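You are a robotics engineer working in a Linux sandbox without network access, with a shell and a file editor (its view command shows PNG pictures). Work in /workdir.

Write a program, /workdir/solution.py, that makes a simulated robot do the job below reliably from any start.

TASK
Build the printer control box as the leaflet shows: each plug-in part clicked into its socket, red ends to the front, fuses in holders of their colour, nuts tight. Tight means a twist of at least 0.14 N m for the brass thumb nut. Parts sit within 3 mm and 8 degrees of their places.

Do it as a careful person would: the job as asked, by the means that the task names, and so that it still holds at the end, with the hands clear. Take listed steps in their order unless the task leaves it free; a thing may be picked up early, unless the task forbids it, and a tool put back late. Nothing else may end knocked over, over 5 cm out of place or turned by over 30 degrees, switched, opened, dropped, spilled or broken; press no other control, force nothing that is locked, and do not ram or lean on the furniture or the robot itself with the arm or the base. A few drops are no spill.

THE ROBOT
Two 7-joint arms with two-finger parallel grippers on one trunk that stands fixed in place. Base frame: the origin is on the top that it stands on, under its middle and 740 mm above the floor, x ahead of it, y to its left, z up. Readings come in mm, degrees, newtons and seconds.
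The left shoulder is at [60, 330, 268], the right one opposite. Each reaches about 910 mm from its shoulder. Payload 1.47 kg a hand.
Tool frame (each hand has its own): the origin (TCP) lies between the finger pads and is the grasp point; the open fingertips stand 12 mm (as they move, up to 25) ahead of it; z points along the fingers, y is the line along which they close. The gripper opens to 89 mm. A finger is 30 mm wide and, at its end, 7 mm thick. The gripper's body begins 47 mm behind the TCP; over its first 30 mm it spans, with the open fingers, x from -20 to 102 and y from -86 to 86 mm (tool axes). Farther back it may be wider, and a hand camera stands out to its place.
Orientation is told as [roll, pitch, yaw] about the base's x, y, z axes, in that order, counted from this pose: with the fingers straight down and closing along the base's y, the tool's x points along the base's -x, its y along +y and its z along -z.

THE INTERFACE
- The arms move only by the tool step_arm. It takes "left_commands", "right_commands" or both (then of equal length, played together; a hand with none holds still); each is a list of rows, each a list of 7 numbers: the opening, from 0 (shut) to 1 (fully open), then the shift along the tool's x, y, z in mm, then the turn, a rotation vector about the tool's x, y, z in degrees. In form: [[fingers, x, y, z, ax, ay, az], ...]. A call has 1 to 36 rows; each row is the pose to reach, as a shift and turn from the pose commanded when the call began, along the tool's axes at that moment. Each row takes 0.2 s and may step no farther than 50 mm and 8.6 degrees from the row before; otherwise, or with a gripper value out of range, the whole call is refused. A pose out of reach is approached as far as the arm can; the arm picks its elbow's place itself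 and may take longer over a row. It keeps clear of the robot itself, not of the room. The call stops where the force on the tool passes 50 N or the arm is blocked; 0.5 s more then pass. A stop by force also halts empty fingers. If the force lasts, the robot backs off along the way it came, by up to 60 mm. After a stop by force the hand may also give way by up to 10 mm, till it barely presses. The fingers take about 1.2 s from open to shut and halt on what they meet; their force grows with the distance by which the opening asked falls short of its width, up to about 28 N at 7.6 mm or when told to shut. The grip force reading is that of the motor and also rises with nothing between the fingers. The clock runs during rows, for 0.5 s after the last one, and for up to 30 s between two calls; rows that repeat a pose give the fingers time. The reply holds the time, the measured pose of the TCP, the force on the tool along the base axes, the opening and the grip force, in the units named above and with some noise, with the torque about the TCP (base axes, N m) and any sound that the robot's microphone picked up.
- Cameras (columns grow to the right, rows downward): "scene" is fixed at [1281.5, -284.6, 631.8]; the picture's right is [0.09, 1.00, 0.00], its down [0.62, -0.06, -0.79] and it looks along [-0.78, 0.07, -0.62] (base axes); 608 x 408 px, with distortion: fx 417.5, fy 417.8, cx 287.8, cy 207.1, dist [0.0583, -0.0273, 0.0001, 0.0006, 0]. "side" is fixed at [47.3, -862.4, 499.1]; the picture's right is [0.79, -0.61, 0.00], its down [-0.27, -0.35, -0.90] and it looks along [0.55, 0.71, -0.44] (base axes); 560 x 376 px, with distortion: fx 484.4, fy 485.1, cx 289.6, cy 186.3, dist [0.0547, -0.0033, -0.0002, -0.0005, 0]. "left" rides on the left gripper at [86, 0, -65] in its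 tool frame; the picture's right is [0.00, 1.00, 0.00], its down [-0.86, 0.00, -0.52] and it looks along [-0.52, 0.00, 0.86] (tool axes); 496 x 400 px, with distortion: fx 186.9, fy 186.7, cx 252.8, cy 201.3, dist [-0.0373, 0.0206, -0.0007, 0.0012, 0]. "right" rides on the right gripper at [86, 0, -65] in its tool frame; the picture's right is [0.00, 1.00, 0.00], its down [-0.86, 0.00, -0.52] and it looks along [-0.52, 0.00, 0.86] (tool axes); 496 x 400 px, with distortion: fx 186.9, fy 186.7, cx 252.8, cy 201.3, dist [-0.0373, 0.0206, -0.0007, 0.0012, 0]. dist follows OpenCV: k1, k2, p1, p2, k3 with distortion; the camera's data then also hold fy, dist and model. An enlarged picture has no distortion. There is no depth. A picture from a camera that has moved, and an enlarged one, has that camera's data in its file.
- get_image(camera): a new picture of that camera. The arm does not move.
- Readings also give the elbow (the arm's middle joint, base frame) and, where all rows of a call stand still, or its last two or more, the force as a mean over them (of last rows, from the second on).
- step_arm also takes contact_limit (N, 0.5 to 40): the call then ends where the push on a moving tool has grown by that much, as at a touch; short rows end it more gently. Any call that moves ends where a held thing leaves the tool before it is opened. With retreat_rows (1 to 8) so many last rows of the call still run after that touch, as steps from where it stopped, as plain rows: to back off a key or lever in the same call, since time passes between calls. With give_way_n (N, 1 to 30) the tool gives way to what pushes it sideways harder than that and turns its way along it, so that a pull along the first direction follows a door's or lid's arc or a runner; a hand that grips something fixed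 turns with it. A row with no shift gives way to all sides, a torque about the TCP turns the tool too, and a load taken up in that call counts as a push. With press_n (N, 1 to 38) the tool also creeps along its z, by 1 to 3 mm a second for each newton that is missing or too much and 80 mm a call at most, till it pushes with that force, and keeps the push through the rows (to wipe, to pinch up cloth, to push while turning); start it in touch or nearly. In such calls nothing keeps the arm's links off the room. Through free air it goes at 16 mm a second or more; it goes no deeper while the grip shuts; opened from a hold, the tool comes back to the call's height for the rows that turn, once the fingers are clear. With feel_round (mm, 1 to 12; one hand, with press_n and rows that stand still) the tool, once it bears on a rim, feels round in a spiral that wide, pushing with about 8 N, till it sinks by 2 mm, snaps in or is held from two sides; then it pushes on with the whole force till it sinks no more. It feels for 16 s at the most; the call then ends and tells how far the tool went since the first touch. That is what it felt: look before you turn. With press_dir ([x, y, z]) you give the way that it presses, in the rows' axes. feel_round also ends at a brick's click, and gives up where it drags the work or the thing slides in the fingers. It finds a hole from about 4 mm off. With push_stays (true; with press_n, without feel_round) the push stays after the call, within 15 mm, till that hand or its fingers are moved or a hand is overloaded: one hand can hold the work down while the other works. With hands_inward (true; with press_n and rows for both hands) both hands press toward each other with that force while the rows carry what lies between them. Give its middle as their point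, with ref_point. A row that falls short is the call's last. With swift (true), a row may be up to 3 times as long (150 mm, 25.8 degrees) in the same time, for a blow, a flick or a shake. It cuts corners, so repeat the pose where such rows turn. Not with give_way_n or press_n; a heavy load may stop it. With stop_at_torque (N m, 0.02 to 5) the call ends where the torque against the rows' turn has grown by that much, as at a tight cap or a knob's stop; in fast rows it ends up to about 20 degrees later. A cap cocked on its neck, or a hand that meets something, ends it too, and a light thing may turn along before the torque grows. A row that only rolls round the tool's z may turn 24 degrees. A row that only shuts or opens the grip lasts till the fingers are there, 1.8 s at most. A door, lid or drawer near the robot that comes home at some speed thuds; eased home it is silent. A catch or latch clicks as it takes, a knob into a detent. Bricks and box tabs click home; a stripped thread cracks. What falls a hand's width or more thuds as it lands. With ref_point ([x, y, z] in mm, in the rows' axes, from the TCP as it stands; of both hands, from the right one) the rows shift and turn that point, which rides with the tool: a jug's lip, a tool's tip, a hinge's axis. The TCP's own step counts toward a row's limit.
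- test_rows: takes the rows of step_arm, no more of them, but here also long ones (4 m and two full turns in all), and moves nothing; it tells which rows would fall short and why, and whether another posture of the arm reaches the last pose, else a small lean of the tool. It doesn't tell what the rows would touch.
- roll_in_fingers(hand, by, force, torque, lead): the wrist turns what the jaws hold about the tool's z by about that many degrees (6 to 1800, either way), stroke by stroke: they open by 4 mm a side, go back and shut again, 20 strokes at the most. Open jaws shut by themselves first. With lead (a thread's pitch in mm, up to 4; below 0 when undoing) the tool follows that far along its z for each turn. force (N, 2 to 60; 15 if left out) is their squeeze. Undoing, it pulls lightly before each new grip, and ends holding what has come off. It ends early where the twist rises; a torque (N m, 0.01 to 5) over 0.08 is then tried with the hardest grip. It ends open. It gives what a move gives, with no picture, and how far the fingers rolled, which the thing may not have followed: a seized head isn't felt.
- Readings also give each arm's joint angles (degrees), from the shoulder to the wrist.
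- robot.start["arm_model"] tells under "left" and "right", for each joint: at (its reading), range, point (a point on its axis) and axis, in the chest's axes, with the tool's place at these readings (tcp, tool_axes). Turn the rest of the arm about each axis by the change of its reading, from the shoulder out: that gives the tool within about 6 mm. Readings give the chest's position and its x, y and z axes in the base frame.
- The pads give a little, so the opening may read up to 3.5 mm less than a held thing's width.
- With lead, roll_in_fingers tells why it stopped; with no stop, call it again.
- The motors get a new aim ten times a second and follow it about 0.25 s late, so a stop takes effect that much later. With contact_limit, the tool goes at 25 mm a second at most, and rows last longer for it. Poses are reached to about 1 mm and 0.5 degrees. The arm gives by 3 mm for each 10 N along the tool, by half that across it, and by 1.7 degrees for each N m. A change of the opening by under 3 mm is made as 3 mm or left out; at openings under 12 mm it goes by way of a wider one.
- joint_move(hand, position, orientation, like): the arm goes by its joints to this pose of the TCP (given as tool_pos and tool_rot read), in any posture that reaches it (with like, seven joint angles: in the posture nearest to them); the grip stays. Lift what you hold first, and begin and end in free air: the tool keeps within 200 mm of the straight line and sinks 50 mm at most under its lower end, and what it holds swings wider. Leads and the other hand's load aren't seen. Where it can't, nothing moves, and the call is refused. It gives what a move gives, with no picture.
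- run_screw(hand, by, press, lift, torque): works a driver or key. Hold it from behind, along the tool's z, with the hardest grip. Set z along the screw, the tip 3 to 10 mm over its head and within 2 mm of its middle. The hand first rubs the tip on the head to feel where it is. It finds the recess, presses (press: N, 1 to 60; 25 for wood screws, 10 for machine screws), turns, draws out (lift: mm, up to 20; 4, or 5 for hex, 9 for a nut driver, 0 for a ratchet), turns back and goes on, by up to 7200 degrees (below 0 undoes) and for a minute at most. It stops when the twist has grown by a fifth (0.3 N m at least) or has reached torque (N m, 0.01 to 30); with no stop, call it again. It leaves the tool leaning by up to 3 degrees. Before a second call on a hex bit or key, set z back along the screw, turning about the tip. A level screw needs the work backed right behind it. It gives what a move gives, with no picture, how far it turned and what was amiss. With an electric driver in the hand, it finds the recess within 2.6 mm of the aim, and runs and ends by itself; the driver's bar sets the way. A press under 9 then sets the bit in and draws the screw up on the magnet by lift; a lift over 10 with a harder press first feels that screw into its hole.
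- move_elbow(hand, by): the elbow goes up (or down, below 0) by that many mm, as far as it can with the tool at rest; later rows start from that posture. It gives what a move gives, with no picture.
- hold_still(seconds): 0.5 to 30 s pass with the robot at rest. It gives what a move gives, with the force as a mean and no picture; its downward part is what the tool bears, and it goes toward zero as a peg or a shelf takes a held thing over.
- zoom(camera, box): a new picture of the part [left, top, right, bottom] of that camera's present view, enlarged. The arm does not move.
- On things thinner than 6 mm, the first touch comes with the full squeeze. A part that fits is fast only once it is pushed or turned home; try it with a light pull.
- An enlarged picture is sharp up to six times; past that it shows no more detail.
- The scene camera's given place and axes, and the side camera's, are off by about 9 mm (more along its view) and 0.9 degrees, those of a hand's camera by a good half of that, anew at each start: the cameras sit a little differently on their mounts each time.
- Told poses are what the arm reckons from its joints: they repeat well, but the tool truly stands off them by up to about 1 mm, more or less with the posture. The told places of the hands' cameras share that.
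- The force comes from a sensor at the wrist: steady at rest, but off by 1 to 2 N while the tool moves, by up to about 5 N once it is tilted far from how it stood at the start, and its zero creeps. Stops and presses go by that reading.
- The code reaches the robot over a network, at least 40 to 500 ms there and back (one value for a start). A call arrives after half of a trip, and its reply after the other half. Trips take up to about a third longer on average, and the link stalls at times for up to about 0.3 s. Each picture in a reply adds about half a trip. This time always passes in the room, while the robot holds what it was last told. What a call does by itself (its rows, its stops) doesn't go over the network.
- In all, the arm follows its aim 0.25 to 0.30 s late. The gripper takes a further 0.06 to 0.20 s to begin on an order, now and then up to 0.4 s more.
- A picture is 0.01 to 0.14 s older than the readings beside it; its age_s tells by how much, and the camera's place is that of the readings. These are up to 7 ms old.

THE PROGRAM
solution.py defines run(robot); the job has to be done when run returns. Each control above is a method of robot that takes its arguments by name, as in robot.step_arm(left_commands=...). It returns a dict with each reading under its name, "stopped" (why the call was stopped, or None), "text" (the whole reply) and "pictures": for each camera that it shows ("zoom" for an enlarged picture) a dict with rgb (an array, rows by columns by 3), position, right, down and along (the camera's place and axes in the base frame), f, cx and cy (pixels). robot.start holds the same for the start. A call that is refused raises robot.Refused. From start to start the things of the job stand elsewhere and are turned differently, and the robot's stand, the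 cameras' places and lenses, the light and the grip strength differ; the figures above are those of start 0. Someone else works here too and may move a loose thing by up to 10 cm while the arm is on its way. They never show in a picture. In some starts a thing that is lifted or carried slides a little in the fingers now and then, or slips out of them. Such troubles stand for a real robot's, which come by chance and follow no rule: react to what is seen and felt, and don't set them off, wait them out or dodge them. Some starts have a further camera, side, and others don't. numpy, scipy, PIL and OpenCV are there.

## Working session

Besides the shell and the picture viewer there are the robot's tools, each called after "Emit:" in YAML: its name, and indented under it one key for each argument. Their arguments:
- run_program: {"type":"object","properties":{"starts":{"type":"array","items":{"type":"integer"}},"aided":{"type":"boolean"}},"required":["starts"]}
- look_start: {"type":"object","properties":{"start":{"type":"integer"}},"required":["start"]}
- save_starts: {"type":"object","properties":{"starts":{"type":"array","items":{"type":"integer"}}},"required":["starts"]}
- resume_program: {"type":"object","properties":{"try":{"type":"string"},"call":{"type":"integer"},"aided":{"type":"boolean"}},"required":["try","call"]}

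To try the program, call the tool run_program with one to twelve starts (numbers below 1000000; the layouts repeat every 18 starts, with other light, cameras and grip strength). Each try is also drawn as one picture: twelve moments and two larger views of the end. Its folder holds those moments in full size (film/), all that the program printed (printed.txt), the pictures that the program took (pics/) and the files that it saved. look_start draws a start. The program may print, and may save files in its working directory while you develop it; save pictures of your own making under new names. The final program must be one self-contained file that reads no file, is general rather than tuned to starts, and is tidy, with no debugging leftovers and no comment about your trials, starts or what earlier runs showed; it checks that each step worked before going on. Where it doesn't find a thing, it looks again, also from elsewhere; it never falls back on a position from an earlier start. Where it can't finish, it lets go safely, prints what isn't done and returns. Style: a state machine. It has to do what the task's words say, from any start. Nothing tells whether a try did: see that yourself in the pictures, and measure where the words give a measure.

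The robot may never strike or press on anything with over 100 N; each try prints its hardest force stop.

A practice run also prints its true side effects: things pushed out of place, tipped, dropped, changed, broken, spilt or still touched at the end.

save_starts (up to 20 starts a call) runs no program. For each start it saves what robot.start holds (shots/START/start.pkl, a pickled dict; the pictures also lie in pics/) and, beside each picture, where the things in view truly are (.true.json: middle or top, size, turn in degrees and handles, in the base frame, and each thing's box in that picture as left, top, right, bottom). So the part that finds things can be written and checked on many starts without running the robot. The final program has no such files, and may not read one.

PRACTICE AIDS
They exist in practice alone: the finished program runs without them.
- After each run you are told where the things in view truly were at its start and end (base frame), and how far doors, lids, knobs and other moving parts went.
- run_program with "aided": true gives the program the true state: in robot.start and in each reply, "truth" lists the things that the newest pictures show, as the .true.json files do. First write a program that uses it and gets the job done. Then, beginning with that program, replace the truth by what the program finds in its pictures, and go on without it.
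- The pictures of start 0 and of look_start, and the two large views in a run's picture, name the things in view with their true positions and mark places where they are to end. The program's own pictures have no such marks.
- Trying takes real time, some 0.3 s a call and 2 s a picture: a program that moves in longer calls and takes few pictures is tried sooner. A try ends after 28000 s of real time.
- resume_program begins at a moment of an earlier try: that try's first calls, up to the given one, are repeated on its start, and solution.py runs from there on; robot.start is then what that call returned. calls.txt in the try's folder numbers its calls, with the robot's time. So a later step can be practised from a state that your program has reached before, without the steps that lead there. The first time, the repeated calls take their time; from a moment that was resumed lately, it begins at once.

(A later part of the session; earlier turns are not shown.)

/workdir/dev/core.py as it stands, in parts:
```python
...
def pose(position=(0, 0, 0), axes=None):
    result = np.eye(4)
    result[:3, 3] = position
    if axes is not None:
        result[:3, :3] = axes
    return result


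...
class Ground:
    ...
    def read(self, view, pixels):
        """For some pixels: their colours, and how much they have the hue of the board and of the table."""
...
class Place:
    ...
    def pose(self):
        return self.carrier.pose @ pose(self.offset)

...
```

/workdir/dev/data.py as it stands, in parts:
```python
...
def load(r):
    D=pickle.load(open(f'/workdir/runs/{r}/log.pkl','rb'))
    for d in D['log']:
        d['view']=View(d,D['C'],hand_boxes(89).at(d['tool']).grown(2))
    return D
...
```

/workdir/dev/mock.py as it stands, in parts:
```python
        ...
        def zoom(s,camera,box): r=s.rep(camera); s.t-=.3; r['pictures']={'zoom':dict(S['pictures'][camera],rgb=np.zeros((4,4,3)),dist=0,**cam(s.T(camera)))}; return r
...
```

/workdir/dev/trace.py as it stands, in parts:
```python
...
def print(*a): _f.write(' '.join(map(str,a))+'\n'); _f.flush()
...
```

View /tmp/o.png

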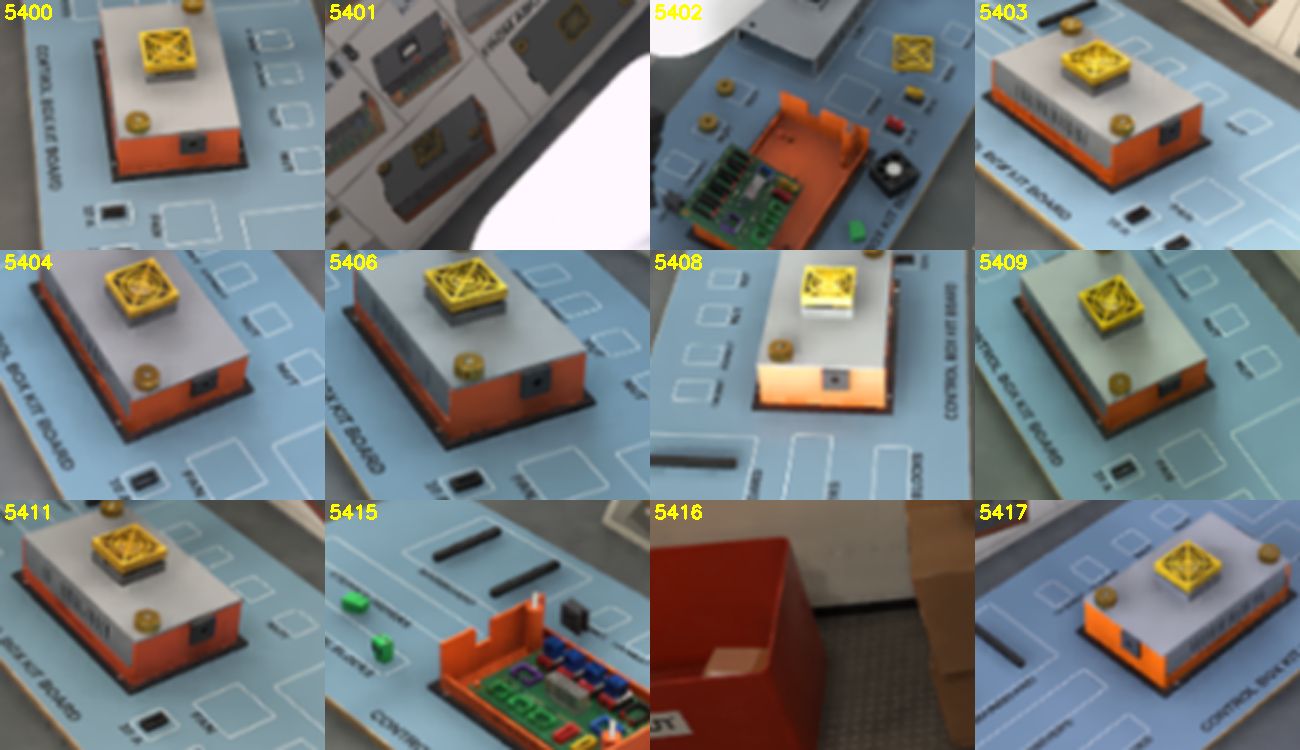

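View /workdir/runs/033_start5415/film.png

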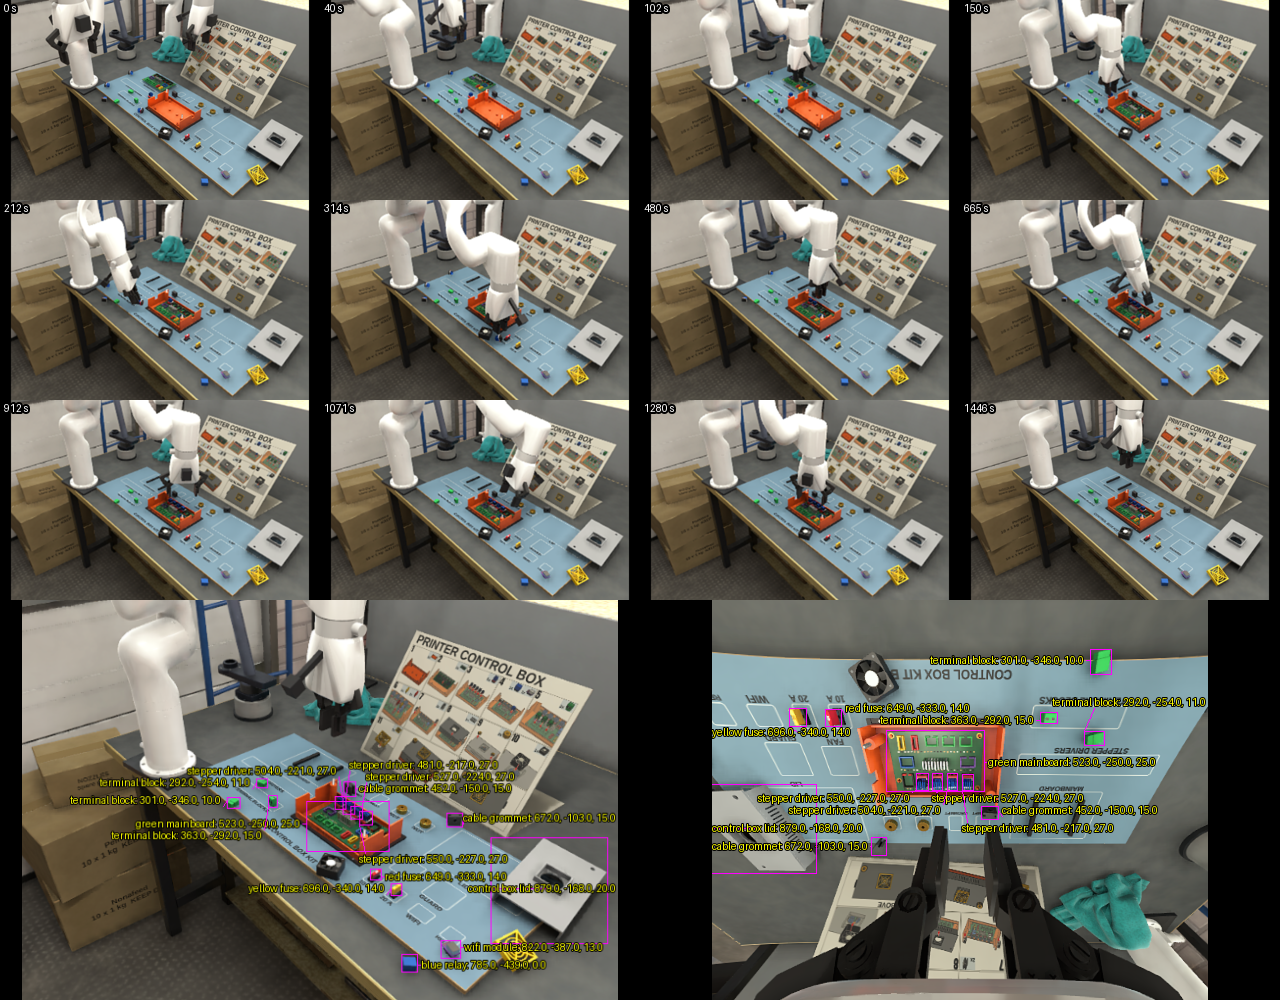

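```bash
cd /workdir && cat dev/zp.py; ls runs/033_start5415/pics | wc -l; python3 - <<'E'
import json,glob,os
fs=sorted(glob.glob('runs/033_start5415/pics/*.json'))
print(len(fs)); print(open(fs[100]).read()[:900])
E
sed -n 100,330p runs/033_start5415/calls.txt | awk '{printf "%s:%s:%s ", $1,$2,substr($4,1,2)}'
```

```text
# zp.py RUN_start FROM TO [scale] [cols] [every] : montage of a clean run's pictures by call number
import sys,glob,os,cv2,numpy as np
d=f'/workdir/runs/{sys.argv[1]}/pics'; a,b=int(sys.argv[2]),int(sys.argv[3]); sc=float((sys.argv[4:] or [.33])[0]); cols=int((sys.argv[5:] or [8])[0]); ev=int((sys.argv[6:] or [1])[0])
fs=sorted((int(os.path.basename(f).split('_')[0]),f) for f in glob.glob(d+'/*zoom.png')); ims=[]
for n,f in [x for x in fs if a<=x[0]<=b][::ev]:
    im=cv2.resize(cv2.imread(f),(int(496*sc),int(400*sc)),interpolation=cv2.INTER_AREA); cv2.putText(im,str(n),(2,12),0,.45,(0,255,255),1); ims.append(im)
ims+=[0*ims[0]]*(-len(ims)%cols); cv2.imwrite('/tmp/o.png',np.vstack([np.hstack(ims[i:i+cols]) for i in range(0,len(ims),cols)])); print(len(ims))
1138
569
{"position": [651.5, -471.1, 146.4], "right": [-0.9883, 0.152, 0.0035], "down": [0.1319, 0.846, 0.5165], "along": [0.0756, 0.511, -0.8562], "f": 1102.2, "cx": 238.1, "cy": -92.9, "age_s": 0.106}
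100:136.2:zo 101:141.5:jo 102:141.6:zo 103:143.8:st 104:148.0:jo 105:148.1:zo 106:150.2:st 107:152.3:st 108:153.7:st 109:155.1:st 110:156.2:st 111:157.6:st 112:157.7:zo 113:159.1:st 114:160.3:jo 115:163.3:st 116:163.4:zo 117:163.8:zo 118:166.0:st 119:167.4:st 120:169.4:st 121:174.5:st 122:176.3:st 123:178.1:st 124:179.9:st 125:181.0:st 126:182.4:st 127:183.3:st 128:186.2:jo 129:188.3:st 130:190.1:st 131:190.2:zo 132:192.9:jo 133:193.0:zo 134:196.8:st 135:199.8:jo 136:201.5:st 137:201.6:zo 138:203.7:st 139:205.7:st 140:207.7:st 141:208.5:st 142:209.8:st 143:210.8:st 144:212.2:st 145:212.3:zo 146:213.7:st 147:217.2:jo 148:220.7:jo 149:222.7:st 150:222.8:zo 151:225.1:st 152:226.7:st 153:227.9:st 154:229.3:st 155:230.5:st 156:233.6:jo 157:236.6:jo 158:239.3:st 159:241.1:st 160:241.2:zo 161:243.4:jo 162:243.5:zo 163:245.8:st 164:248.0:jo 165:248.1:zo 166:250.2:st 167:252.0:st 168:253.5:st 169:254.7:st 170:255.9:st 171:257.4:st 172:257.4:zo 173:258.8:st 174:260.2:jo 175:261.5:st 176:262.9:st 177:263.9:jo 178:266.0:st 179:266.1:zo 180:266.2:zo 181:266.4:zo 182:266.5:zo 183:266.6:zo 184:268.6:jo 185:268.6:zo 186:268.8:zo 187:268.9:zo 188:269.1:zo 189:269.2:zo 190:273.5:jo 191:273.6:zo 192:273.8:zo 193:273.9:zo 194:274.1:zo 195:274.2:zo 196:276.0:jo 197:276.1:zo 198:276.2:zo 199:276.4:zo 200:276.5:zo 201:276.7:zo 202:282.9:jo 203:283.0:zo 204:284.1:st 205:287.0:jo 206:288.6:st 207:288.7:zo 208:314.3:st 209:315.8:jo 210:315.9:zo 211:318.0:st 212:320.1:st 213:321.3:st 214:322.6:st 215:324.0:st 216:325.4:st 217:325.5:zo 218:327.6:jo 219:327.6:zo 220:328.3:st 221:329.6:st 222:331.1:st 223:335.7:jo 224:337.7:st 225:337.8:zo 226:337.9:zo 227:338.1:zo 228:338.2:zo 229:338.4:zo 230:340.9:jo 231:341.0:zo 232:341.2:zo 233:341.3:zo 234:341.5:zo 235:341.6:zo 236:345.9:jo 237:346.0:zo 238:346.1:zo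 239:346.3:zo 240:346.4:zo 241:346.6:zo 242:348.3:jo 243:348.4:zo 244:348.6:zo 245:348.7:zo 246:348.9:zo 247:349.0:zo 248:358.7:jo 249:358.8:zo 250:360.6:jo 251:360.7:zo 252:363.0:st 253:366.4:jo 254:366.4:zo 255:368.6:st 256:370.6:st 257:371.8:st 258:373.3:st 259:374.3:st 260:375.9:st 261:376.0:zo 262:377.3:st 263:378.5:jo 264:381.2:st 265:381.3:zo 266:381.7:zo 267:383.9:st 268:385.5:st 269:387.1:st 270:388.5:st 271:390.3:st 272:392.1:st 273:393.9:st 274:395.1:st 275:396.6:st 276:397.8:st 277:399.8:st 278:401.7:st 279:403.2:st 280:405.1:st 281:406.9:st 282:408.7:st 283:410.1:st 284:411.3:st 285:412.9:jo 286:414.6:st 287:416.7:st 288:416.8:zo 289:418.9:jo 290:418.9:zo 291:422.6:st 292:426.6:jo 293:426.7:zo 294:428.8:st 295:430.9:st 296:432.3:st 297:433.7:st 298:434.9:st 299:436.4:st 300:436.4:zo 301:437.7:st 302:441.9:jo 303:443.9:st 304:444.0:zo 305:446.3:st 306:447.9:st 307:449.1:st 308:450.6:st 309:453.2:jo 310:455.0:st 311:455.1:zo 312:461.0:jo 313:461.1:zo 314:463.6:st 315:468.0:jo 316:468.1:zo 317:470.2:st 318:472.2:st 319:473.5:st 320:474.7:st 321:475.7:st 322:477.1:st 323:477.2:zo 324:478.4:st 325:479.7:jo 326:481.7:st 327:481.8:zo 328:482.2:zo 329:484.4:st 330:485.8:st 
```

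```bash
cd /workdir && python3 - <<'E'
import json,glob,os
calls=[l.split() for l in open('runs/033_start5415/calls.txt')]
z=[c for c in calls if c[3]=='zoom']
fs=sorted(glob.glob('runs/033_start5415/pics/*zoom.json'))
print(len(z),len(fs))
for c,f in zip(z,fs):
    if 160<=int(c[0])<=225 or 330<int(c[0])<480:
        d=json.load(open(f)); print(c[0],os.path.basename(f)[:3],[round(v) for v in d['position']],end=' | ')
E
```

```text
565 565
160 101 [542, -108, 321] | 162 101 [542, -108, 321] | 165 101 [542, -108, 321] | 172 101 [542, -108, 321] | 179 101 [542, -108, 321] | 180 102 [245, -66, 320] | 181 102 [245, -66, 320] | 182 102 [246, -66, 320] | 183 102 [246, -66, 320] | 185 102 [246, -66, 320] | 186 102 [246, -66, 320] | 187 102 [391, -225, 145] | 188 102 [581, -248, 133] | 189 103 [477, -351, 133] | 191 103 [581, -248, 133] | 192 103 [470, -333, 151] | 193 113 [608, -264, 147] | 194 116 [382, -328, 132] | 195 119 [295, -202, 143] | 197 122 [467, -235, 140] | 198 130 [467, -234, 146] | 199 135 [566, -229, 138] | 200 136 [566, -229, 138] | 201 153 [442, -240, 140] | 203 155 [520, -353, 128] | 207 160 [308, -385, 101] | 210 169 [307, -385, 106] | 217 175 [654, -445, 163] | 219 187 [644, -466, 143] | 225 189 [577, -380, 142] | 340 267 [602, -400, 286] | 342 269 [720, -195, 285] | 345 270 [720, -195, 285] | 355 271 [720, -195, 285] | 356 272 [720, -195, 285] | 357 273 [720, -195, 285] | 358 275 [539, -169, 285] | 360 276 [539, -169, 285] | 361 277 [539, -169, 285] | 362 279 [539, -169, 285] | 363 280 [539, -169, 285] | 365 282 [472, -416, 143] | 366 284 [396, -357, 131] | 367 287 [582, -361, 142] | 368 295 [582, -360, 148] | 369 299 [594, -231, 141] | 371 300 [593, -231, 141] | 372 324 [210, -156, 86] | 373 326 [307, -323, 85] | 374 329 [212, -263, 171] | 375 337 [229,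 -257, 179] | 377 341 [626, -148, 78] | 379 348 [504, -193, 142] | 382 351 [418, -81, 143] | 389 354 [590, -136, 140] | 391 361 [589, -137, 146] | 398 366 [617, -236, 137] | 400 367 [617, -236, 137] | 403 379 [205, -21, 107] | 410 382 [291, -171, 108] | 419 385 [270, -56, 100] | 420 395 [297, -307, 230] | 421 396 [297, -307, 230] | 422 397 [297, -307, 230] | 423 398 [297, -307, 230] | 425 400 [292, -308, 230] | 426 401 [292, -308, 230] | 427 402 [292, -308, 230] | 428 403 [292, -308, 230] | 429 406 [311, -81, 230] | 431 407 [311, -81, 230] | 432 408 [311, -81, 230] | 433 409 [311, -81, 230] | 434 410 [311, -81, 230] | 435 412 [325, -101, 230] | 437 413 [325, -101, 230] | 438 414 [325, -101, 230] | 439 415 [325, -100, 230] | 440 416 [325, -100, 230] | 441 418 [247, -79, 108] | 443 420 [334, -288, 108] | 445 423 [282, -97, 94] | 449 430 [281, -97, 99] | 451 433 [431, -23, 86] | 453 440 [418, -81, 139] | 454 442 [580, -60, 139] | 455 445 [406, -185, 102] | 456 453 [406, -184, 107] | 457 462 [470, -345, 320] | 459 463 [470, -345, 320] | 460 464 [470, -345, 320] | 461 465 [470, -345, 320] | 462 466 [470, -345, 320] | 463 468 [672, -375, 320] | 465 469 [672, -375, 320] | 466 470 [671, -375, 320] | 467 471 [671, -375, 320] | 468 472 [671, -375, 320] | 469 475 [706, -134, 320] | 471 476 [706, -134, 320] | 472 477 [706, -134, 320] | 473 478 [706, -134, 320] | 474 479 [706, -134, 320] | 475 481 [505, -105, 320] | 477 482 [505, -105, 320] | 479 483 [505, -105, 320] | 
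```

```bash
cd /workdir && python3 - <<'E'
import cv2,numpy as np,glob,json
d='runs/033_start5415/pics/'
ns=[160,162,165,172,179,203,207,210,217,219,225,379,382,385,418,420,423,430,433,440,442,445,453,462]
ims=[]
for n in ns:
    f=glob.glob(d+'%03d_*zoom.png'%n)
    if not f: print('no',n); continue
    im=cv2.resize(cv2.imread(f[0]),(222,180),interpolation=cv2.INTER_AREA); cv2.putText(im,str(n),(2,12),0,.45,(0,255,255),1); ims.append(im)
    print(n,[round(v) for v in json.load(open(f[0][:-3]+'json'))['position']],end=' ')
ims+=[0*ims[0]]*(-len(ims)%6); cv2.imwrite('/tmp/o.png',np.vstack([np.hstack(ims[i:i+6]) for i in range(0,len(ims),6)]))
E
ls runs/033_start5415/pics | grep png | sort -n | sed -n 80,260p | tr '\n' ' ' | sed 's/_zoom.png//g'
```

```text
160 [308, -385, 101] no 162
no 165
no 172
no 179
no 203
no 207
210 [612, -402, 245] 217 [746, -421, 245] no 219
no 225
379 [205, -21, 107] 382 [291, -171, 108] 385 [270, -56, 100] 418 [247, -79, 108] 420 [334, -288, 108] 423 [282, -97, 94] 430 [281, -97, 99] 433 [431, -23, 86] 440 [418, -81, 139] 442 [580, -60, 139] 445 [406, -185, 102] 453 [406, -184, 107] 462 [470, -345, 320] 215 216 217 218 220 221 222 223 224 226 227 228 229 230 233 237 241 248 250 257 258 259 260 261 263 264 265 266 267 269 270 271 272 273 275 276 277 279 280 282 284 287 295 299 300 324 326 329 337 341 348 351 354 361 366 367 379 382 385 395 396 397 398 400 401 402 403 406 407 408 409 410 412 413 414 415 416 418 420 423 430 433 440 442 445 453 462 463 464 465 466 468 469 470 471 472 475 476 477 478 479 481 482 483 484 485 488 490 494 496 498 499 500 501 502 504 505 506 507 508 510 511 512 513 514 516 517 518 519 520 523 525 528 535 537 545 547 550 557 562 572 574 577 584 588 589 602 603 604 605 606 607 608 609 611 612 613 614 615 616 617 618 620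 621 622 623 624 625 626 627 629 630 631 632 633 634 635 636 638 639 640 
```

```bash
cd /workdir && python3 dev/zp.py 033_start5415 150 209 0.42 6 && cp /tmp/o.png /tmp/o1.png && python3 dev/zp.py 033_start5415 367 462 0.42 6 && cp /tmp/o.png /tmp/o2.png; python3 - <<'E'
import json,glob,os
fs=sorted((int(os.path.basename(f).split('_')[0]),f) for f in glob.glob('runs/033_start5415/pics/*zoom.json'))
calls=[l.split() for l in open('runs/033_start5415/calls.txt')]
z=[c for c in calls if c[3]=='zoom']
for c,(n,f) in zip(z,fs):
    if 130<=n<=262 or 367<=n<=462: print(c[0],n,[round(v) for v in json.load(open(f))['position']],end=' | ')
E
```

```text
12
36
112 130 [467, -234, 146] | 116 135 [566, -229, 138] | 117 136 [566, -229, 138] | 131 153 [442, -240, 140] | 133 155 [520, -353, 128] | 137 160 [308, -385, 101] | 145 169 [307, -385, 106] | 150 175 [654, -445, 163] | 160 187 [644, -466, 143] | 162 189 [577, -380, 142] | 165 192 [652, -472, 140] | 172 200 [652, -471, 146] | 179 208 [612, -402, 245] | 180 209 [612, -402, 245] | 181 210 [612, -402, 245] | 182 211 [612, -402, 245] | 183 212 [612, -402, 245] | 185 214 [746, -422, 246] | 186 215 [746, -422, 245] | 187 216 [746, -422, 245] | 188 217 [746, -421, 245] | 189 218 [746, -421, 245] | 191 220 [706, -187, 246] | 192 221 [706, -187, 246] | 193 222 [706, -187, 246] | 194 223 [706, -187, 246] | 195 224 [706, -187, 246] | 197 226 [572, -168, 246] | 198 227 [572, -168, 246] | 199 228 [572, -168, 246] | 200 229 [572, -168, 246] | 201 230 [572, -168, 246] | 203 233 [627, -266, 141] | 207 237 [713, -378, 141] | 210 241 [718, -312, 114] | 217 248 [718, -312, 121] | 219 250 [521, -262, 112] | 225 257 [423, -374, 286] | 226 258 [423, -374, 286] | 227 259 [423, -374, 286] | 228 260 [423, -374, 286] | 229 261 [423, -374, 286] | 328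 367 [617, -236, 137] | 340 379 [205, -21, 107] | 342 382 [291, -171, 108] | 345 385 [270, -56, 100] | 355 395 [297, -307, 230] | 356 396 [297, -307, 230] | 357 397 [297, -307, 230] | 358 398 [297, -307, 230] | 360 400 [292, -308, 230] | 361 401 [292, -308, 230] | 362 402 [292, -308, 230] | 363 403 [292, -308, 230] | 365 406 [311, -81, 230] | 366 407 [311, -81, 230] | 367 408 [311, -81, 230] | 368 409 [311, -81, 230] | 369 410 [311, -81, 230] | 371 412 [325, -101, 230] | 372 413 [325, -101, 230] | 373 414 [325, -101, 230] | 374 415 [325, -100, 230] | 375 416 [325, -100, 230] | 377 418 [247, -79, 108] | 379 420 [334, -288, 108] | 382 423 [282, -97, 94] | 389 430 [281, -97, 99] | 391 433 [431, -23, 86] | 398 440 [418, -81, 139] | 400 442 [580, -60, 139] | 403 445 [406, -185, 102] | 410 453 [406, -184, 107] | 419 462 [470, -345, 320] | 
```

View /tmp/o1.png

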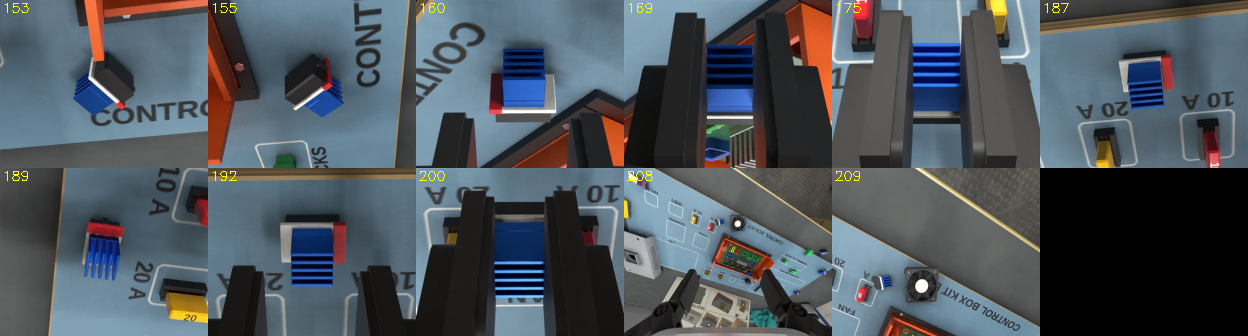

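View /tmp/o2.png

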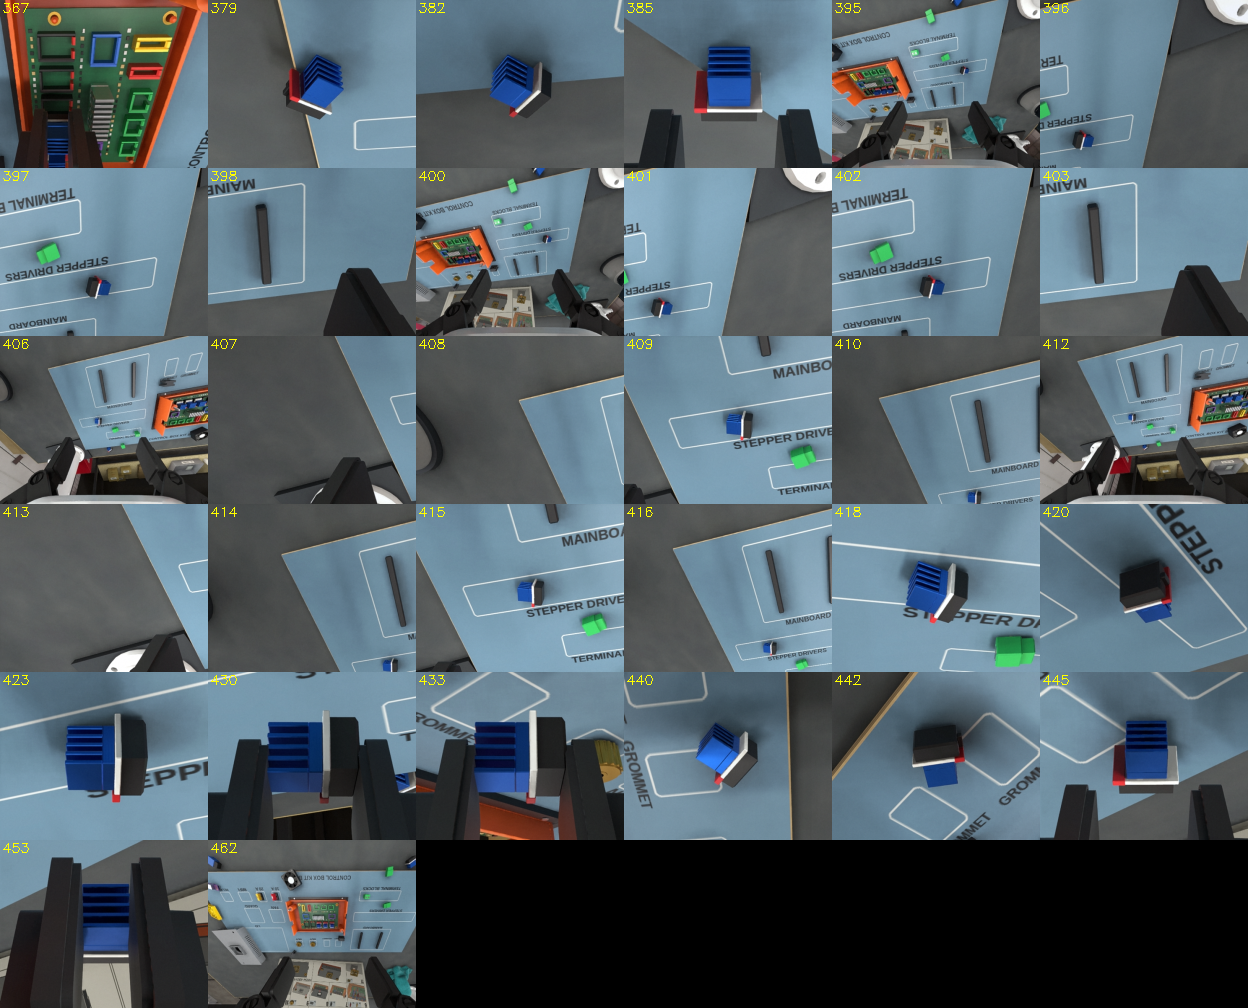

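```bash
cd /workdir && sed -n 408,420p runs/033_start5415/calls.txt; cat dev/trace.py | head -120; ls runs/028_start251; grep -l "left the tool\|slipped out" runs/02[4-9]_*/log.txt runs/03*/log.txt 2>/dev/null
```

```text
408 595.2 s step_arm
409 596.6 s step_arm
410 596.7 s zoom
411 598.5 s step_arm
412 602.1 s joint_move
413 606.1 s joint_move
414 609.8 s step_arm
415 610.8 s step_arm
416 612.2 s step_arm
417 617.8 s joint_move
418 619.8 s step_arm
419 619.9 s zoom
420 620.0 s zoom
import pickle, time, sys, traceback, re, os
_f=open('log.txt','w'); _pics=open('pics.pkl','wb'); _J=[]; _n=[0,0]
os.makedirs('snap',exist_ok=True)
def print(*a): _f.write(' '.join(map(str,a))+'\n'); _f.flush()
def lean_of(tools): return np.degrees(np.arccos(np.clip(-tools[..., 2, 2], -1, 1)))
def _r(v,n=1): return '('+' '.join(f'{x:.{n}f}' for x in v)+')'
def _K(T):
    b=_J[0].bench; return T if b is None else b.to_kit@T
def _P(T): T=_K(T); return _r(T[:3,3])+f' t{tilt_of(T):.0f} y{heading(T[:3,0]):.0f}'
def _D(A,B): d=inverse(A)@B; return _r(d[:3,3])+_r(turn_vector(d[:3,:3]))
_call=Arm.call
def call(self,control,**a):
    who=[f.name for f in traceback.extract_stack()[:-1] if f.name not in('run','w','play','line','shift','<module>','look')][-2:]
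    try: r=_call(self,control,**a)
    except Setback as e: print('   REFUSED',e,self.joints,np.round(a.get('like',0))); raise
    _n[0]+=1
    if _n[0]>3200: raise RuntimeError("call cap")
    extra=[l for l in r['text'].split('\n') if not re.match(r'(left|right)[_ ]|time_s|chest|stops so far',l)]
    if control!='zoom':
        o={k:v for k,v in a.items() if k in('contact_limit','press_n','feel_round','torque','by','lead','give_way_n','stop_at_torque')}
        print(f'   #{_n[0]} {r["time_s"]:.0f}s','/'.join(who),control[:4],' '.join(f'{k[0]}{v:.3g}' for k,v in o.items()),_r(_K(self.tool)[:3,3]),'F'+_r(self.force),f'w{self.width}',re.sub(r'stopped in row (\d+) \(\w+ hand\): the force on the tool changed by[^|]*',r'TOUCH\1',' | '.join(extra))[:400])
    return r
Arm.call=call
_look=Arm.look
def look(self,*a):
    v=_look(self,*a); who=[f.name for f in traceback.extract_stack()[:-1] if f.name!='w'][-1]; b=_J[0].bench
    pickle.dump(dict(self.readings['pictures']['zoom'],n=_n[1],tag=who,tool=self.tool,width=self.width,C=self.correction,truth=self.readings.get('truth'),K=b and b.kit,
        things=b and [(t.kind.name,t.pose,t is _J[0].thing) for t in b.things],ground=b and b.ground and (b.ground.grey,b.ground.board)),_pics); _pics.flush()
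    print(f'   pic {_n[1]} {who}'); _n[1]+=1
    return v
Arm.look=look
def _truth(t):
    tr=[x for x in _J[0].arm.readings.get('truth') or [] if t.kind.name in x['name']]
    if not tr: return ''
    x=min(tr,key=lambda x:np.linalg.norm(x['centre']-t.middle)); return ' err'+_r(_J[0].bench.to_kit[:3,:3]@(t.middle-x['centre']))+f" tt{x.get('tilt',0):.0f}"
def _wrap(cls,name,before,after):
    f=getattr(cls,name)
    def w(self,*a,**k):
        b=before(self,*a) if before else None; r=f(self,*a,**k); s=after(self,b,r,*a)
        if s: print(' ',name,s)
        return r
    w.__name__=name; setattr(cls,name,w)
_wrap(Hands,'refind',lambda s,t,*a:t.pose,lambda s,b,r,t,*a:f'{r} {t.score:.2f} d{_D(b,t.pose)} {_P(t.pose)}{_truth(t)}')
_wrap(Hands,'study_hold',lambda s,*a:s.grasp,lambda s,b,r,*a:f'{s.held.score:.2f} d(tool){_r(apply(inverse(s.grasp),s.held.kind.shape.middle)-apply(inverse(b),s.held.kind.shape.middle))}{_r(turn_vector((inverse(s.grasp)@b)[:3,:3]))} w{s.arm.width}{_truth(s.held)}')
_wrap(Hands,'refind_host',lambda s,p:p.carrier.pose,lambda s,b,r,p:f'{p.carrier.score:.2f} d{_D(b,p.carrier.pose)} {_P(p.carrier.pose)}{_truth(p.carrier)}')
_wrap(Hands,'insert',lambda *a:_n[0],lambda s,b,r,p:f'{r} calls {_n[0]-b} off{_r((s.arm.tool-p.seat_for(s.held)@s.grasp)[:3,3]@s.arm.tool[:3,:3]*(1,1,-1))}')
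_wrap(Job,'plan',None,lambda s,b,r:(m:=s.move) and f'w{m.width:.0f} open{m.opening:.0f} {lean_of(m.start@m.grasp):.0f}/{lean_of(m.target@m.grasp):.0f} c{m.cost:.1f} -> {m.place.name if m.place else _P(m.target)}')
_wrap(Job,'inspect',None,lambda s,b,r,*a:s.thing and f'{s.thing.score:.2f} {_P(s.thing.pose)}{_truth(s.thing)}')
_wrap(Bench,'discover',lambda s,*a:list(s.things),lambda s,b,r,*a:' '.join(f'{t.kind.name[:3]}{_r(apply(s.to_kit,t.middle)[:2],0)}{t.score:.2f}' for t in s.things if t not in b) or 'nothing')
class _Pk(pickle.Pickler):
    def persistent_id(s,o):
        if isinstance(o,Kind): return ('kind',o.name)
        if o is _J[0].robot: return ('robot',)
        if isinstance(o,type) and globals().get(o.__name__) is o and o.__module__==Job.__module__: return ('cls',o.__name__)
def _chosen(s,b,r):
    with open(f'snap/{_n[0]}.pkl','wb') as f:
        keep=s.arm.readings; s.arm.readings={k:v for k,v in keep.items() if k!='pictures'}; _Pk(f).dump(s); s.arm.readings=keep
    print(f'== {s.place and s.place.name} call {_n[0]} t {s.arm.readings["time_s"]:.0f} cpu {time.process_time():.0f}')
_wrap(Job,'choose',None,_chosen)
_wrap(Job,'set_up',None,lambda s,b,r,k,c:f'{_r(k[:3,3])} y{heading(k[:3,0]):.2f} C{_D(np.eye(4),c)}')
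def run(robot):
    job=Job.__new__(Job) if 'SNAP' in globals() else Job(robot)
    if 'SNAP' in globals():
        import io,base64,zlib
        class U(pickle.Unpickler):
            def persistent_load(s,p): return robot if p[0]=='robot' else globals()[p[1]] if p[0]=='cls' else {**KINDS,'box':BOX,'fuse holders':HOLDERS}[p[1]]
        old=U(io.BytesIO(zlib.decompress(base64.b64decode(SNAP)))).load(); _n[0]=SNAP_CALL
        job.__dict__.update(old.__dict__); job.arm.readings.update(robot.start); job.find_box=job.choose
        fresh=leaflet_places(job.bench.box)
        for a,b in zip(fresh,job.bench.places): a.part=b.part
        job.bench.places=fresh; job.hands=Hands(job.arm,job.bench)
    _J.append(job)
    try: experiment(job) if 'experiment' in globals() else job.run()
    except Exception: print(traceback.format_exc())
    print('END',job.arm.readings['time_s'],'cpu',time.process_time(),'MB',__import__('resource').getrusage(0).ru_maxrss//1000)
calls.txt
film
film.png
log.txt
pics
pics.pkl
printed.txt
snap
solution.py
runs/025_start182/log.txt
runs/025_start185/log.txt
runs/027_start198/log.txt
runs/027_start202/log.txt
runs/027_start208/log.txt
runs/027_start209/log.txt
runs/027_start210/log.txt
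runs/027_start215/log.txt
runs/028_start216/log.txt
runs/028_start229/log.txt
runs/028_start231/log.txt
runs/028_start238/log.txt
runs/028_start241/log.txt
runs/028_start251/log.txt
runs/030_start251/log.txt
```

```bash
cd /workdir && python3 - <<'E'
import glob,re
for f in sorted(glob.glob('runs/0[23]*/log.txt')):
    L=open(f).read().split('\n')
    last=-99
    for i,l in enumerate(L):
        if ('left the tool' in l or 'slipped out' in l) and i-last>8:
            last=i
            prev=[x for x in L[max(0,i-8):i+1] if x.strip().startswith('#')][-3:]
            plan=[x for x in L[:i] if x.startswith('  plan')][-1]
            who=[x for x in L[:i] if x.startswith('==')][-1]
            nxt=[x for x in L[i:] if x.startswith('  discover')][:1]
            print(f[5:-8],who[3:14],plan[:60])
            for p in prev: print('     ',re.sub(r'the commanded pose.*?one','',p.strip())[:170])
            print('     ->',nxt and nxt[0][:100])
E
```

```text
022_start4 driver 3 ca   plan w13 open23 1/0 c1.4 -> driver 3
      #287 506s grip/set_opening step  (73.4 -116.3 36.9) F(-0.4 0.0 0.5) w12.7
      #288 508s grip/lift step  (73.9 -116.6 43.2) F(-0.4 0.0 0.0) w12.7
      #289 510s lift/rise step  (73.0 -116.6 74.6) F(-0.4 0.0 0.1) w0.0 stopped in row 4 (right hand): the held thing left the tool; 
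     ->   discover dri(73 -112)0.80
025_start182 driver 1 ca   plan w13 open23 19/75 c9.6 -> (-138.6 -58.9 0.0) t0 y-91
      #130 178s swing_to/swing_to join  (-78.7 24.6 130.8) F(-0.2 0.4 -0.4) w12.8
      #131 181s swing_to/swing_to join  (-139.1 -82.5 158.6) F(-0.3 0.2 -0.5) w12.8
      #132 182s carry/travel step  (-139.1 -82.7 57.7) F(-0.3 0.1 -0.4) w0.0 stopped in row 3 (left hand): the held thing left the tool; 
     ->   discover dri(-139 -79)0.97
025_start185 yellow fuse   plan w6 open16 0/0 c6.0 -> yellow fuse
      #916 1697s grip/lift step  (-60.5 130.0 48.6) F(-0.3 1.5 0.3) w5.2
      #917 1699s lift/rise step  (-60.4 130.0 80.8) F(-0.4 1.3 0.1) w5.2
      #919 1701s carry/travel step  (-60.2 130.1 100.0) F(0.0 1.6 0.2) w0.0 heard: thud | stopped in row 1 (left hand): the held thing left the tool; 
     ->   discover yel(-58 131)0.98
027_start198 driver 2 ca   plan w13 open23 0/0 c1.5 -> driver 2
      #193 274s travel/swing_to join  (-16.4 27.1 93.4) F(0.3 0.3 -0.2) w13.2
      #195 276s carry/set_opening step  (-16.2 26.9 93.1) F(0.1 0.2 -0.3) w26.9
      #196 277s carry/set_opening step  (-16.0 26.8 93.0) F(0.1 0.2 -0.1) w0.0
     ->   discover dri(-23 27)0.64
027_start198 relay call    plan w15 open25 0/0 c1.4 -> relay
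      #554 827s carry/travel step  (45.2 -2.7 94.4) F(-0.1 0.4 0.7) w14.8
      #556 828s carry/set_opening step  (45.1 -2.8 94.6) F(-0.1 0.3 0.5) w28.8
      #557 830s carry/set_opening step  (45.1 -2.8 94.5) F(0.0 0.3 0.8) w0.0
     ->   discover rel(44 -3)0.84
027_start198 terminal 2    plan w12 open22 0/0 c3.2 -> terminal 2
      #752 1120s travel/swing_to join  (-12.0 -32.9 92.6) F(0.2 0.1 0.6) w12.0
      #754 1122s carry/set_opening step  (-12.1 -32.9 92.4) F(0.1 0.3 0.6) w26.0
      #755 1123s carry/set_opening step  (-12.1 -33.0 92.4) F(0.2 0.2 0.6) w0.0
     ->   discover ter(1 -16)0.63
027_start198 terminal 3    plan w12 open22 0/0 c3.7 -> terminal 3
      #900 1346s lift/rise step  (44.4 -111.7 75.6) F(0.0 0.3 0.3) w12.0
      #902 1347s carry/travel step  (44.0 -111.2 100.2) F(-0.2 0.4 0.3) w12.0
      #903 1350s travel/swing_to join  (30.7 -74.3 101.0) F(0.7 0.6 0.1) w0.0 stopped (right hand): the held thing left the tool; 
     ->   discover ter(27 -92)0.88
027_start198 yellow fuse   plan w6 open16 0/0 c1.6 -> yellow fuse
      #990 1483s carry/travel step  (48.4 -30.8 93.8) F(0.1 0.3 0.6) w5.3
      #992 1484s carry/set_opening step  (48.0 -30.9 93.3) F(0.1 0.5 0.6) w18.8
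      #993 1486s carry/set_opening step  (48.2 -30.9 93.3) F(0.0 0.3 0.7) w0.0
     ->   discover yel(24 -33)0.83
027_start198 red fuse ca   plan w6 open16 0/0 c1.9 -> red fuse
      #1185 1880s grip/lift step  (134.8 -66.9 43.5) F(0.2 0.6 0.2) w5.3
      #1186 1882s lift/rise step  (134.6 -66.9 76.2) F(-0.1 0.4 -0.1) w5.3
      #1188 1883s carry/travel step  (134.5 -67.3 125.4) F(0.0 0.6 0.2) w0.0 stopped in row 2 (right hand): the held thing left the tool; 
     ->   discover red(110 -62)0.98
027_start198 red fuse ca   plan w20 open36 16/15 c20.3 -> (97.4 -103.2 2.7) t90 y34
      #1218 1928s lift/rise step  (106.7 -61.1 64.3) F(-0.4 1.1 -2.2) w5.9
      #1220 1929s carry/travel step  (106.3 -61.7 88.9) F(0.6 0.5 -2.2) w5.6
      #1221 1932s travel/swing_to join  (103.5 -103.6 85.9) F(0.1 0.9 0.2) w0.0 stopped (right hand): the held thing left the tool; 
     ->   discover red(66 -61)0.50
027_start202 mainboard c   plan w12 open22 0/0 c1.0 -> mainboard
      #84 116s carry/travel step  (0.1 -2.6 88.6) F(0.0 -0.4 -1.3) w12.1
      #86 119s carry/set_opening step  (0.3 -2.7 88.0) F(-0.2 -0.4 -0.2) w26.5
      #87 121s carry/set_opening step  (0.2 -2.7 88.0) F(-0.2 -0.2 -0.2) w0.0
     ->   discover mai(0 0)0.66
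027_start202 driver 5 ca   plan w13 open23 0/0 c1.5 -> driver 5
      #528 785s carry/travel step  (53.6 27.5 93.9) F(1.0 -0.5 -0.3) w12.9
      #530 787s carry/set_opening step  (53.0 27.2 93.4) F(1.0 -0.6 -0.2) w26.9
      #531 788s carry/set_opening step  (53.0 27.2 93.3) F(1.0 -0.5 -0.2) w0.0
     ->   discover dri(47 27)0.72
027_start202 wifi call 5   plan w16 open26 0/0 c1.7 -> wifi
      #620 918s carry/travel step  (-41.0 -3.6 91.5) F(0.7 -0.2 -0.2) w16.0
      #622 920s carry/set_opening step  (-41.4 -3.7 91.2) F(0.6 -0.3 -0.1) w30.0
      #623 921s carry/set_opening step  (-41.4 -3.7 91.2) F(0.6 -0.3 -0.1) w0.0
     ->   discover wif(-43 -4)0.78
027_start202 terminal 1    plan w12 open22 5/5 c3.9 -> terminal 1
      #799 1224s travel/swing_to join  (-40.0 -33.0 93.8) F(0.1 -0.5 0.4) w12.1
      #801 1226s carry/set_opening step  (-40.7 -33.0 93.5) F(0.2 -0.3 0.1) w26.1
      #802 1227s carry/set_opening step  (-40.7 -33.0 93.5) F(0.3 -0.2 0.1) w0.0
     ->   discover ter(-76 -9)0.56
027_start208 nut 1 call    plan w22 open32 1/0 c2.3 -> nut 1
      #1022 1722s grip/lift step  (95.1 119.5 35.1) F(-0.1 -0.2 -0.3) w21.2
      #1023 1723s lift/rise step  (95.8 119.8 68.1) F(-0.2 -0.2 -0.2) w21.2
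      #1025 1726s travel/swing_to join  (-78.1 36.2 104.3) F(-0.1 0.0 0.4) w0.0 stopped (right hand): the held thing left the tool; 
     ->   discover nut(-78 36)0.83
027_start209 yellow fuse   plan w6 open16 0/0 c1.6 -> yellow fuse
      #800 1237s grip/set_opening step  (184.1 -65.5 39.4) F(0.0 0.1 -0.9) w5.3
      #801 1238s grip/lift step  (184.1 -65.4 44.9) F(0.0 0.3 -0.7) w5.3
      #802 1240s lift/rise step  (184.2 -65.6 76.9) F(-0.2 0.2 -1.5) w0.0 stopped in row 4 (right hand): the held thing left the tool; 
     ->   discover yel(184 -65)0.93
027_start210 fan call 10   plan w40 open50 0/0 c2.1 -> fan
      #1102 2240s grip/set_opening step  (155.7 -0.3 38.6) F(-1.1 0.5 -0.2) w39.9
      #1103 2241s grip/lift step  (155.6 -0.3 44.9) F(-1.0 0.7 -0.1) w39.9
      #1104 2243s lift/rise step  (156.0 0.3 76.9) F(-1.0 0.5 -0.6) w6.3 stopped in row 4 (left hand): the held thing left the tool; 
     ->   discover fan(155 1)1.18
027_start215 red fuse ca   plan w19 open32 5/5 c13.0 -> (-146.3 -102.3 2.8) t90 y33
      #898 1329s grip/approach step c3.5 (113.7 -48.7 31.9) F(-0.8 -0.1 -0.4) w32.9
      #899 1330s grip/approach step c3.5 (113.8 -48.7 28.6) F(-0.9 -0.2 -0.6) w32.9
      #900 1331s grip/set_opening step  (113.8 -48.8 30.9) F(-0.8 0.1 0.2) w0.0 stopped in row 1 (left hand): the held thing left the tool; 
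     ->   discover red(121 -48)0.88
028_start216 terminal 2    plan w12 open22 0/0 c3.7 -> terminal 2
      #717 1117s lift/rise step  (55.4 -112.2 75.9) F(0.2 0.4 -0.1) w11.9
      #719 1118s carry/travel step  (55.5 -112.0 101.3) F(0.1 0.3 0.1) w11.9
      #720 1120s travel/swing_to join  (46.8 -100.4 101.9) F(0.0 1.0 -0.3) w0.0 stopped (right hand): the held thing left the tool; 
     ->   discover ter(120 -100)1.01
028_start229 driver 5 ca   plan w13 open23 0/0 c2.0 -> driver 5
      #444 742s grip/lift step  (158.9 38.4 44.1) F(0.4 0.3 -0.4) w12.8
      #445 744s lift/rise step  (159.0 38.0 76.3) F(0.3 0.1 -0.3) w12.8
      #447 745s carry/travel step  (158.9 37.9 100.8) F(0.4 0.1 -0.3) w0.0 stopped in row 1 (left hand): the held thing left the tool; 
     ->   discover dri(161 31)0.80
028_start229 guard call    plan w47 open57 25/20 c7.2 -> (152.1 132.1 0.0) t0 y-103
      #1154 2130s travel/swing_to join  (154.4 130.6 83.5) F(0.2 -0.4 -0.8) w46.7
      #1155 2131s carry/travel step  (154.1 130.7 54.6) F(0.6 -0.3 -0.5) w46.7
      #1157 2134s set_down/approach step c2.5 (153.7 130.2 37.5) F(0.0 -0.4 -0.3) w0.0 stopped in row 7 (left hand): the held thing left the tool; 
     -> []
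028_start231 yellow fuse   plan w6 open16 0/0 c1.7 -> yellow fuse
      #762 1184s grip/set_opening step  (185.2 -67.1 39.1) F(0.3 -0.3 0.4) w5.6
      #763 1185s grip/lift step  (185.1 -67.0 45.8) F(0.3 -0.1 0.3) w5.2
      #764 1186s lift/rise step  (185.0 -66.9 77.8) F(0.3 -0.2 0.1) w0.0 stopped in row 4 (right hand): the held thing left the tool; 
     ->   discover yel(187 -65)0.98
028_start238 yellow fuse   plan w6 open16 0/0 c1.7 -> yellow fuse
      #748 1274s grip/set_opening step  (185.0 -67.4 38.6) F(-0.1 -0.1 -0.1) w5.5
      #749 1276s grip/lift step  (184.9 -67.5 45.2) F(0.0 0.3 -0.5) w5.5
      #750 1277s lift/rise step  (185.4 -66.7 77.1) F(0.3 0.2 -0.6) w0.0 stopped in row 4 (right hand): the held thing left the tool; 
     ->   discover yel(179 -68)1.04
028_start241 driver 2 ca   plan w13 open23 59/35 c11.6 -> (160.8 11.1 -0.0) t0 y93
      #193 303s lift/rise step  (-283.5 52.9 67.7) F(1.2 0.5 -0.8) w12.8
      #195 305s carry/travel step  (-265.9 74.3 157.9) F(1.0 0.7 -0.6) w12.8
      #196 309s travel/swing_to join  (157.5 37.7 157.9) F(-1.4 0.6 0.1) w0.0 heard: thud | stopped (right hand): the held thing left the tool; 
     ->   discover dri(171 105)0.91
028_start251 driver 4 ca   plan w13 open23 0/0 c2.9 -> driver 4
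      #330 557s lift/rise step  (155.2 19.5 75.7) F(0.4 -0.5 0.1) w12.7
      #332 558s carry/travel step  (156.0 19.4 100.8) F(-0.1 -0.4 0.0) w12.7
      #333 560s travel/swing_to join  (127.5 22.6 103.9) F(0.6 0.0 0.6) w0.0 stopped (left hand): the held thing left the tool; 
     ->   discover dri(141 27)0.85
028_start251 red fuse ca   plan w19 open32 5/5 c13.3 -> (-146.3 -102.2 2.8) t90 y-5
      #947 1548s grip/approach step c3.5 (114.0 -48.4 32.3) F(0.4 -0.6 0.3) w32.9
      #948 1549s grip/approach step c3.5 (114.3 -48.5 28.7) F(0.3 -0.2 0.7) w32.9
      #949 1551s grip/set_opening step  (114.7 -48.5 29.5) F(0.2 -0.2 1.2) w0.0 stopped in row 1 (left hand): the held thing left the tool; 
     ->   discover red(113 -58)1.05
028_start251 lid call 13   plan w47 open57 2/0 c0.8 -> lid
      #1392 2276s carry/travel step  (-1.6 0.1 101.8) F(0.2 0.2 -0.3) w46.8
      #1394 2279s set_down/approach step c2.5 (-1.5 -0.2 85.4) F(0.5 0.2 0.0) w46.8
      #1395 2280s set_down/approach step c2.5 (-1.9 0.2 86.3) F(0.3 0.3 0.5) w19.2 stopped in row 2 (left hand): the held thing left the tool; 
     -> []
028_start251 guard call    plan w47 open57 65/55 c14.9 -> (-167.9 -97.9 0.0) t0 y9
      #1645 2983s put_back/rise step  (145.3 135.4 83.9) F(1.7 0.4 -1.0) w46.8
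      #1646 2985s carry/travel step  (146.6 134.8 233.1) F(2.0 0.3 -0.8) w45.3
      #1647 2986s travel/swing_to join  (146.2 136.1 234.2) F(2.0 0.5 -0.9) w7.1 heard: thud | stopped (left hand): the held thing left the tool; 
     -> []
030_start251 nut 1 call    plan w22 open32 1/0 c2.2 -> nut 1
      #1227 1995s grip/set_opening step  (94.6 120.4 29.2) F(0.3 0.1 0.4) w21.7
      #1228 1996s grip/lift step  (95.0 119.9 34.9) F(0.4 0.2 -0.1) w21.7
      #1229 1998s grip/lift step  (94.9 120.5 66.6) F(0.3 0.3 -0.1) w0.0 stopped in row 4 (left hand): the held thing left the tool; 
     ->   discover nut(95 120)0.97
```

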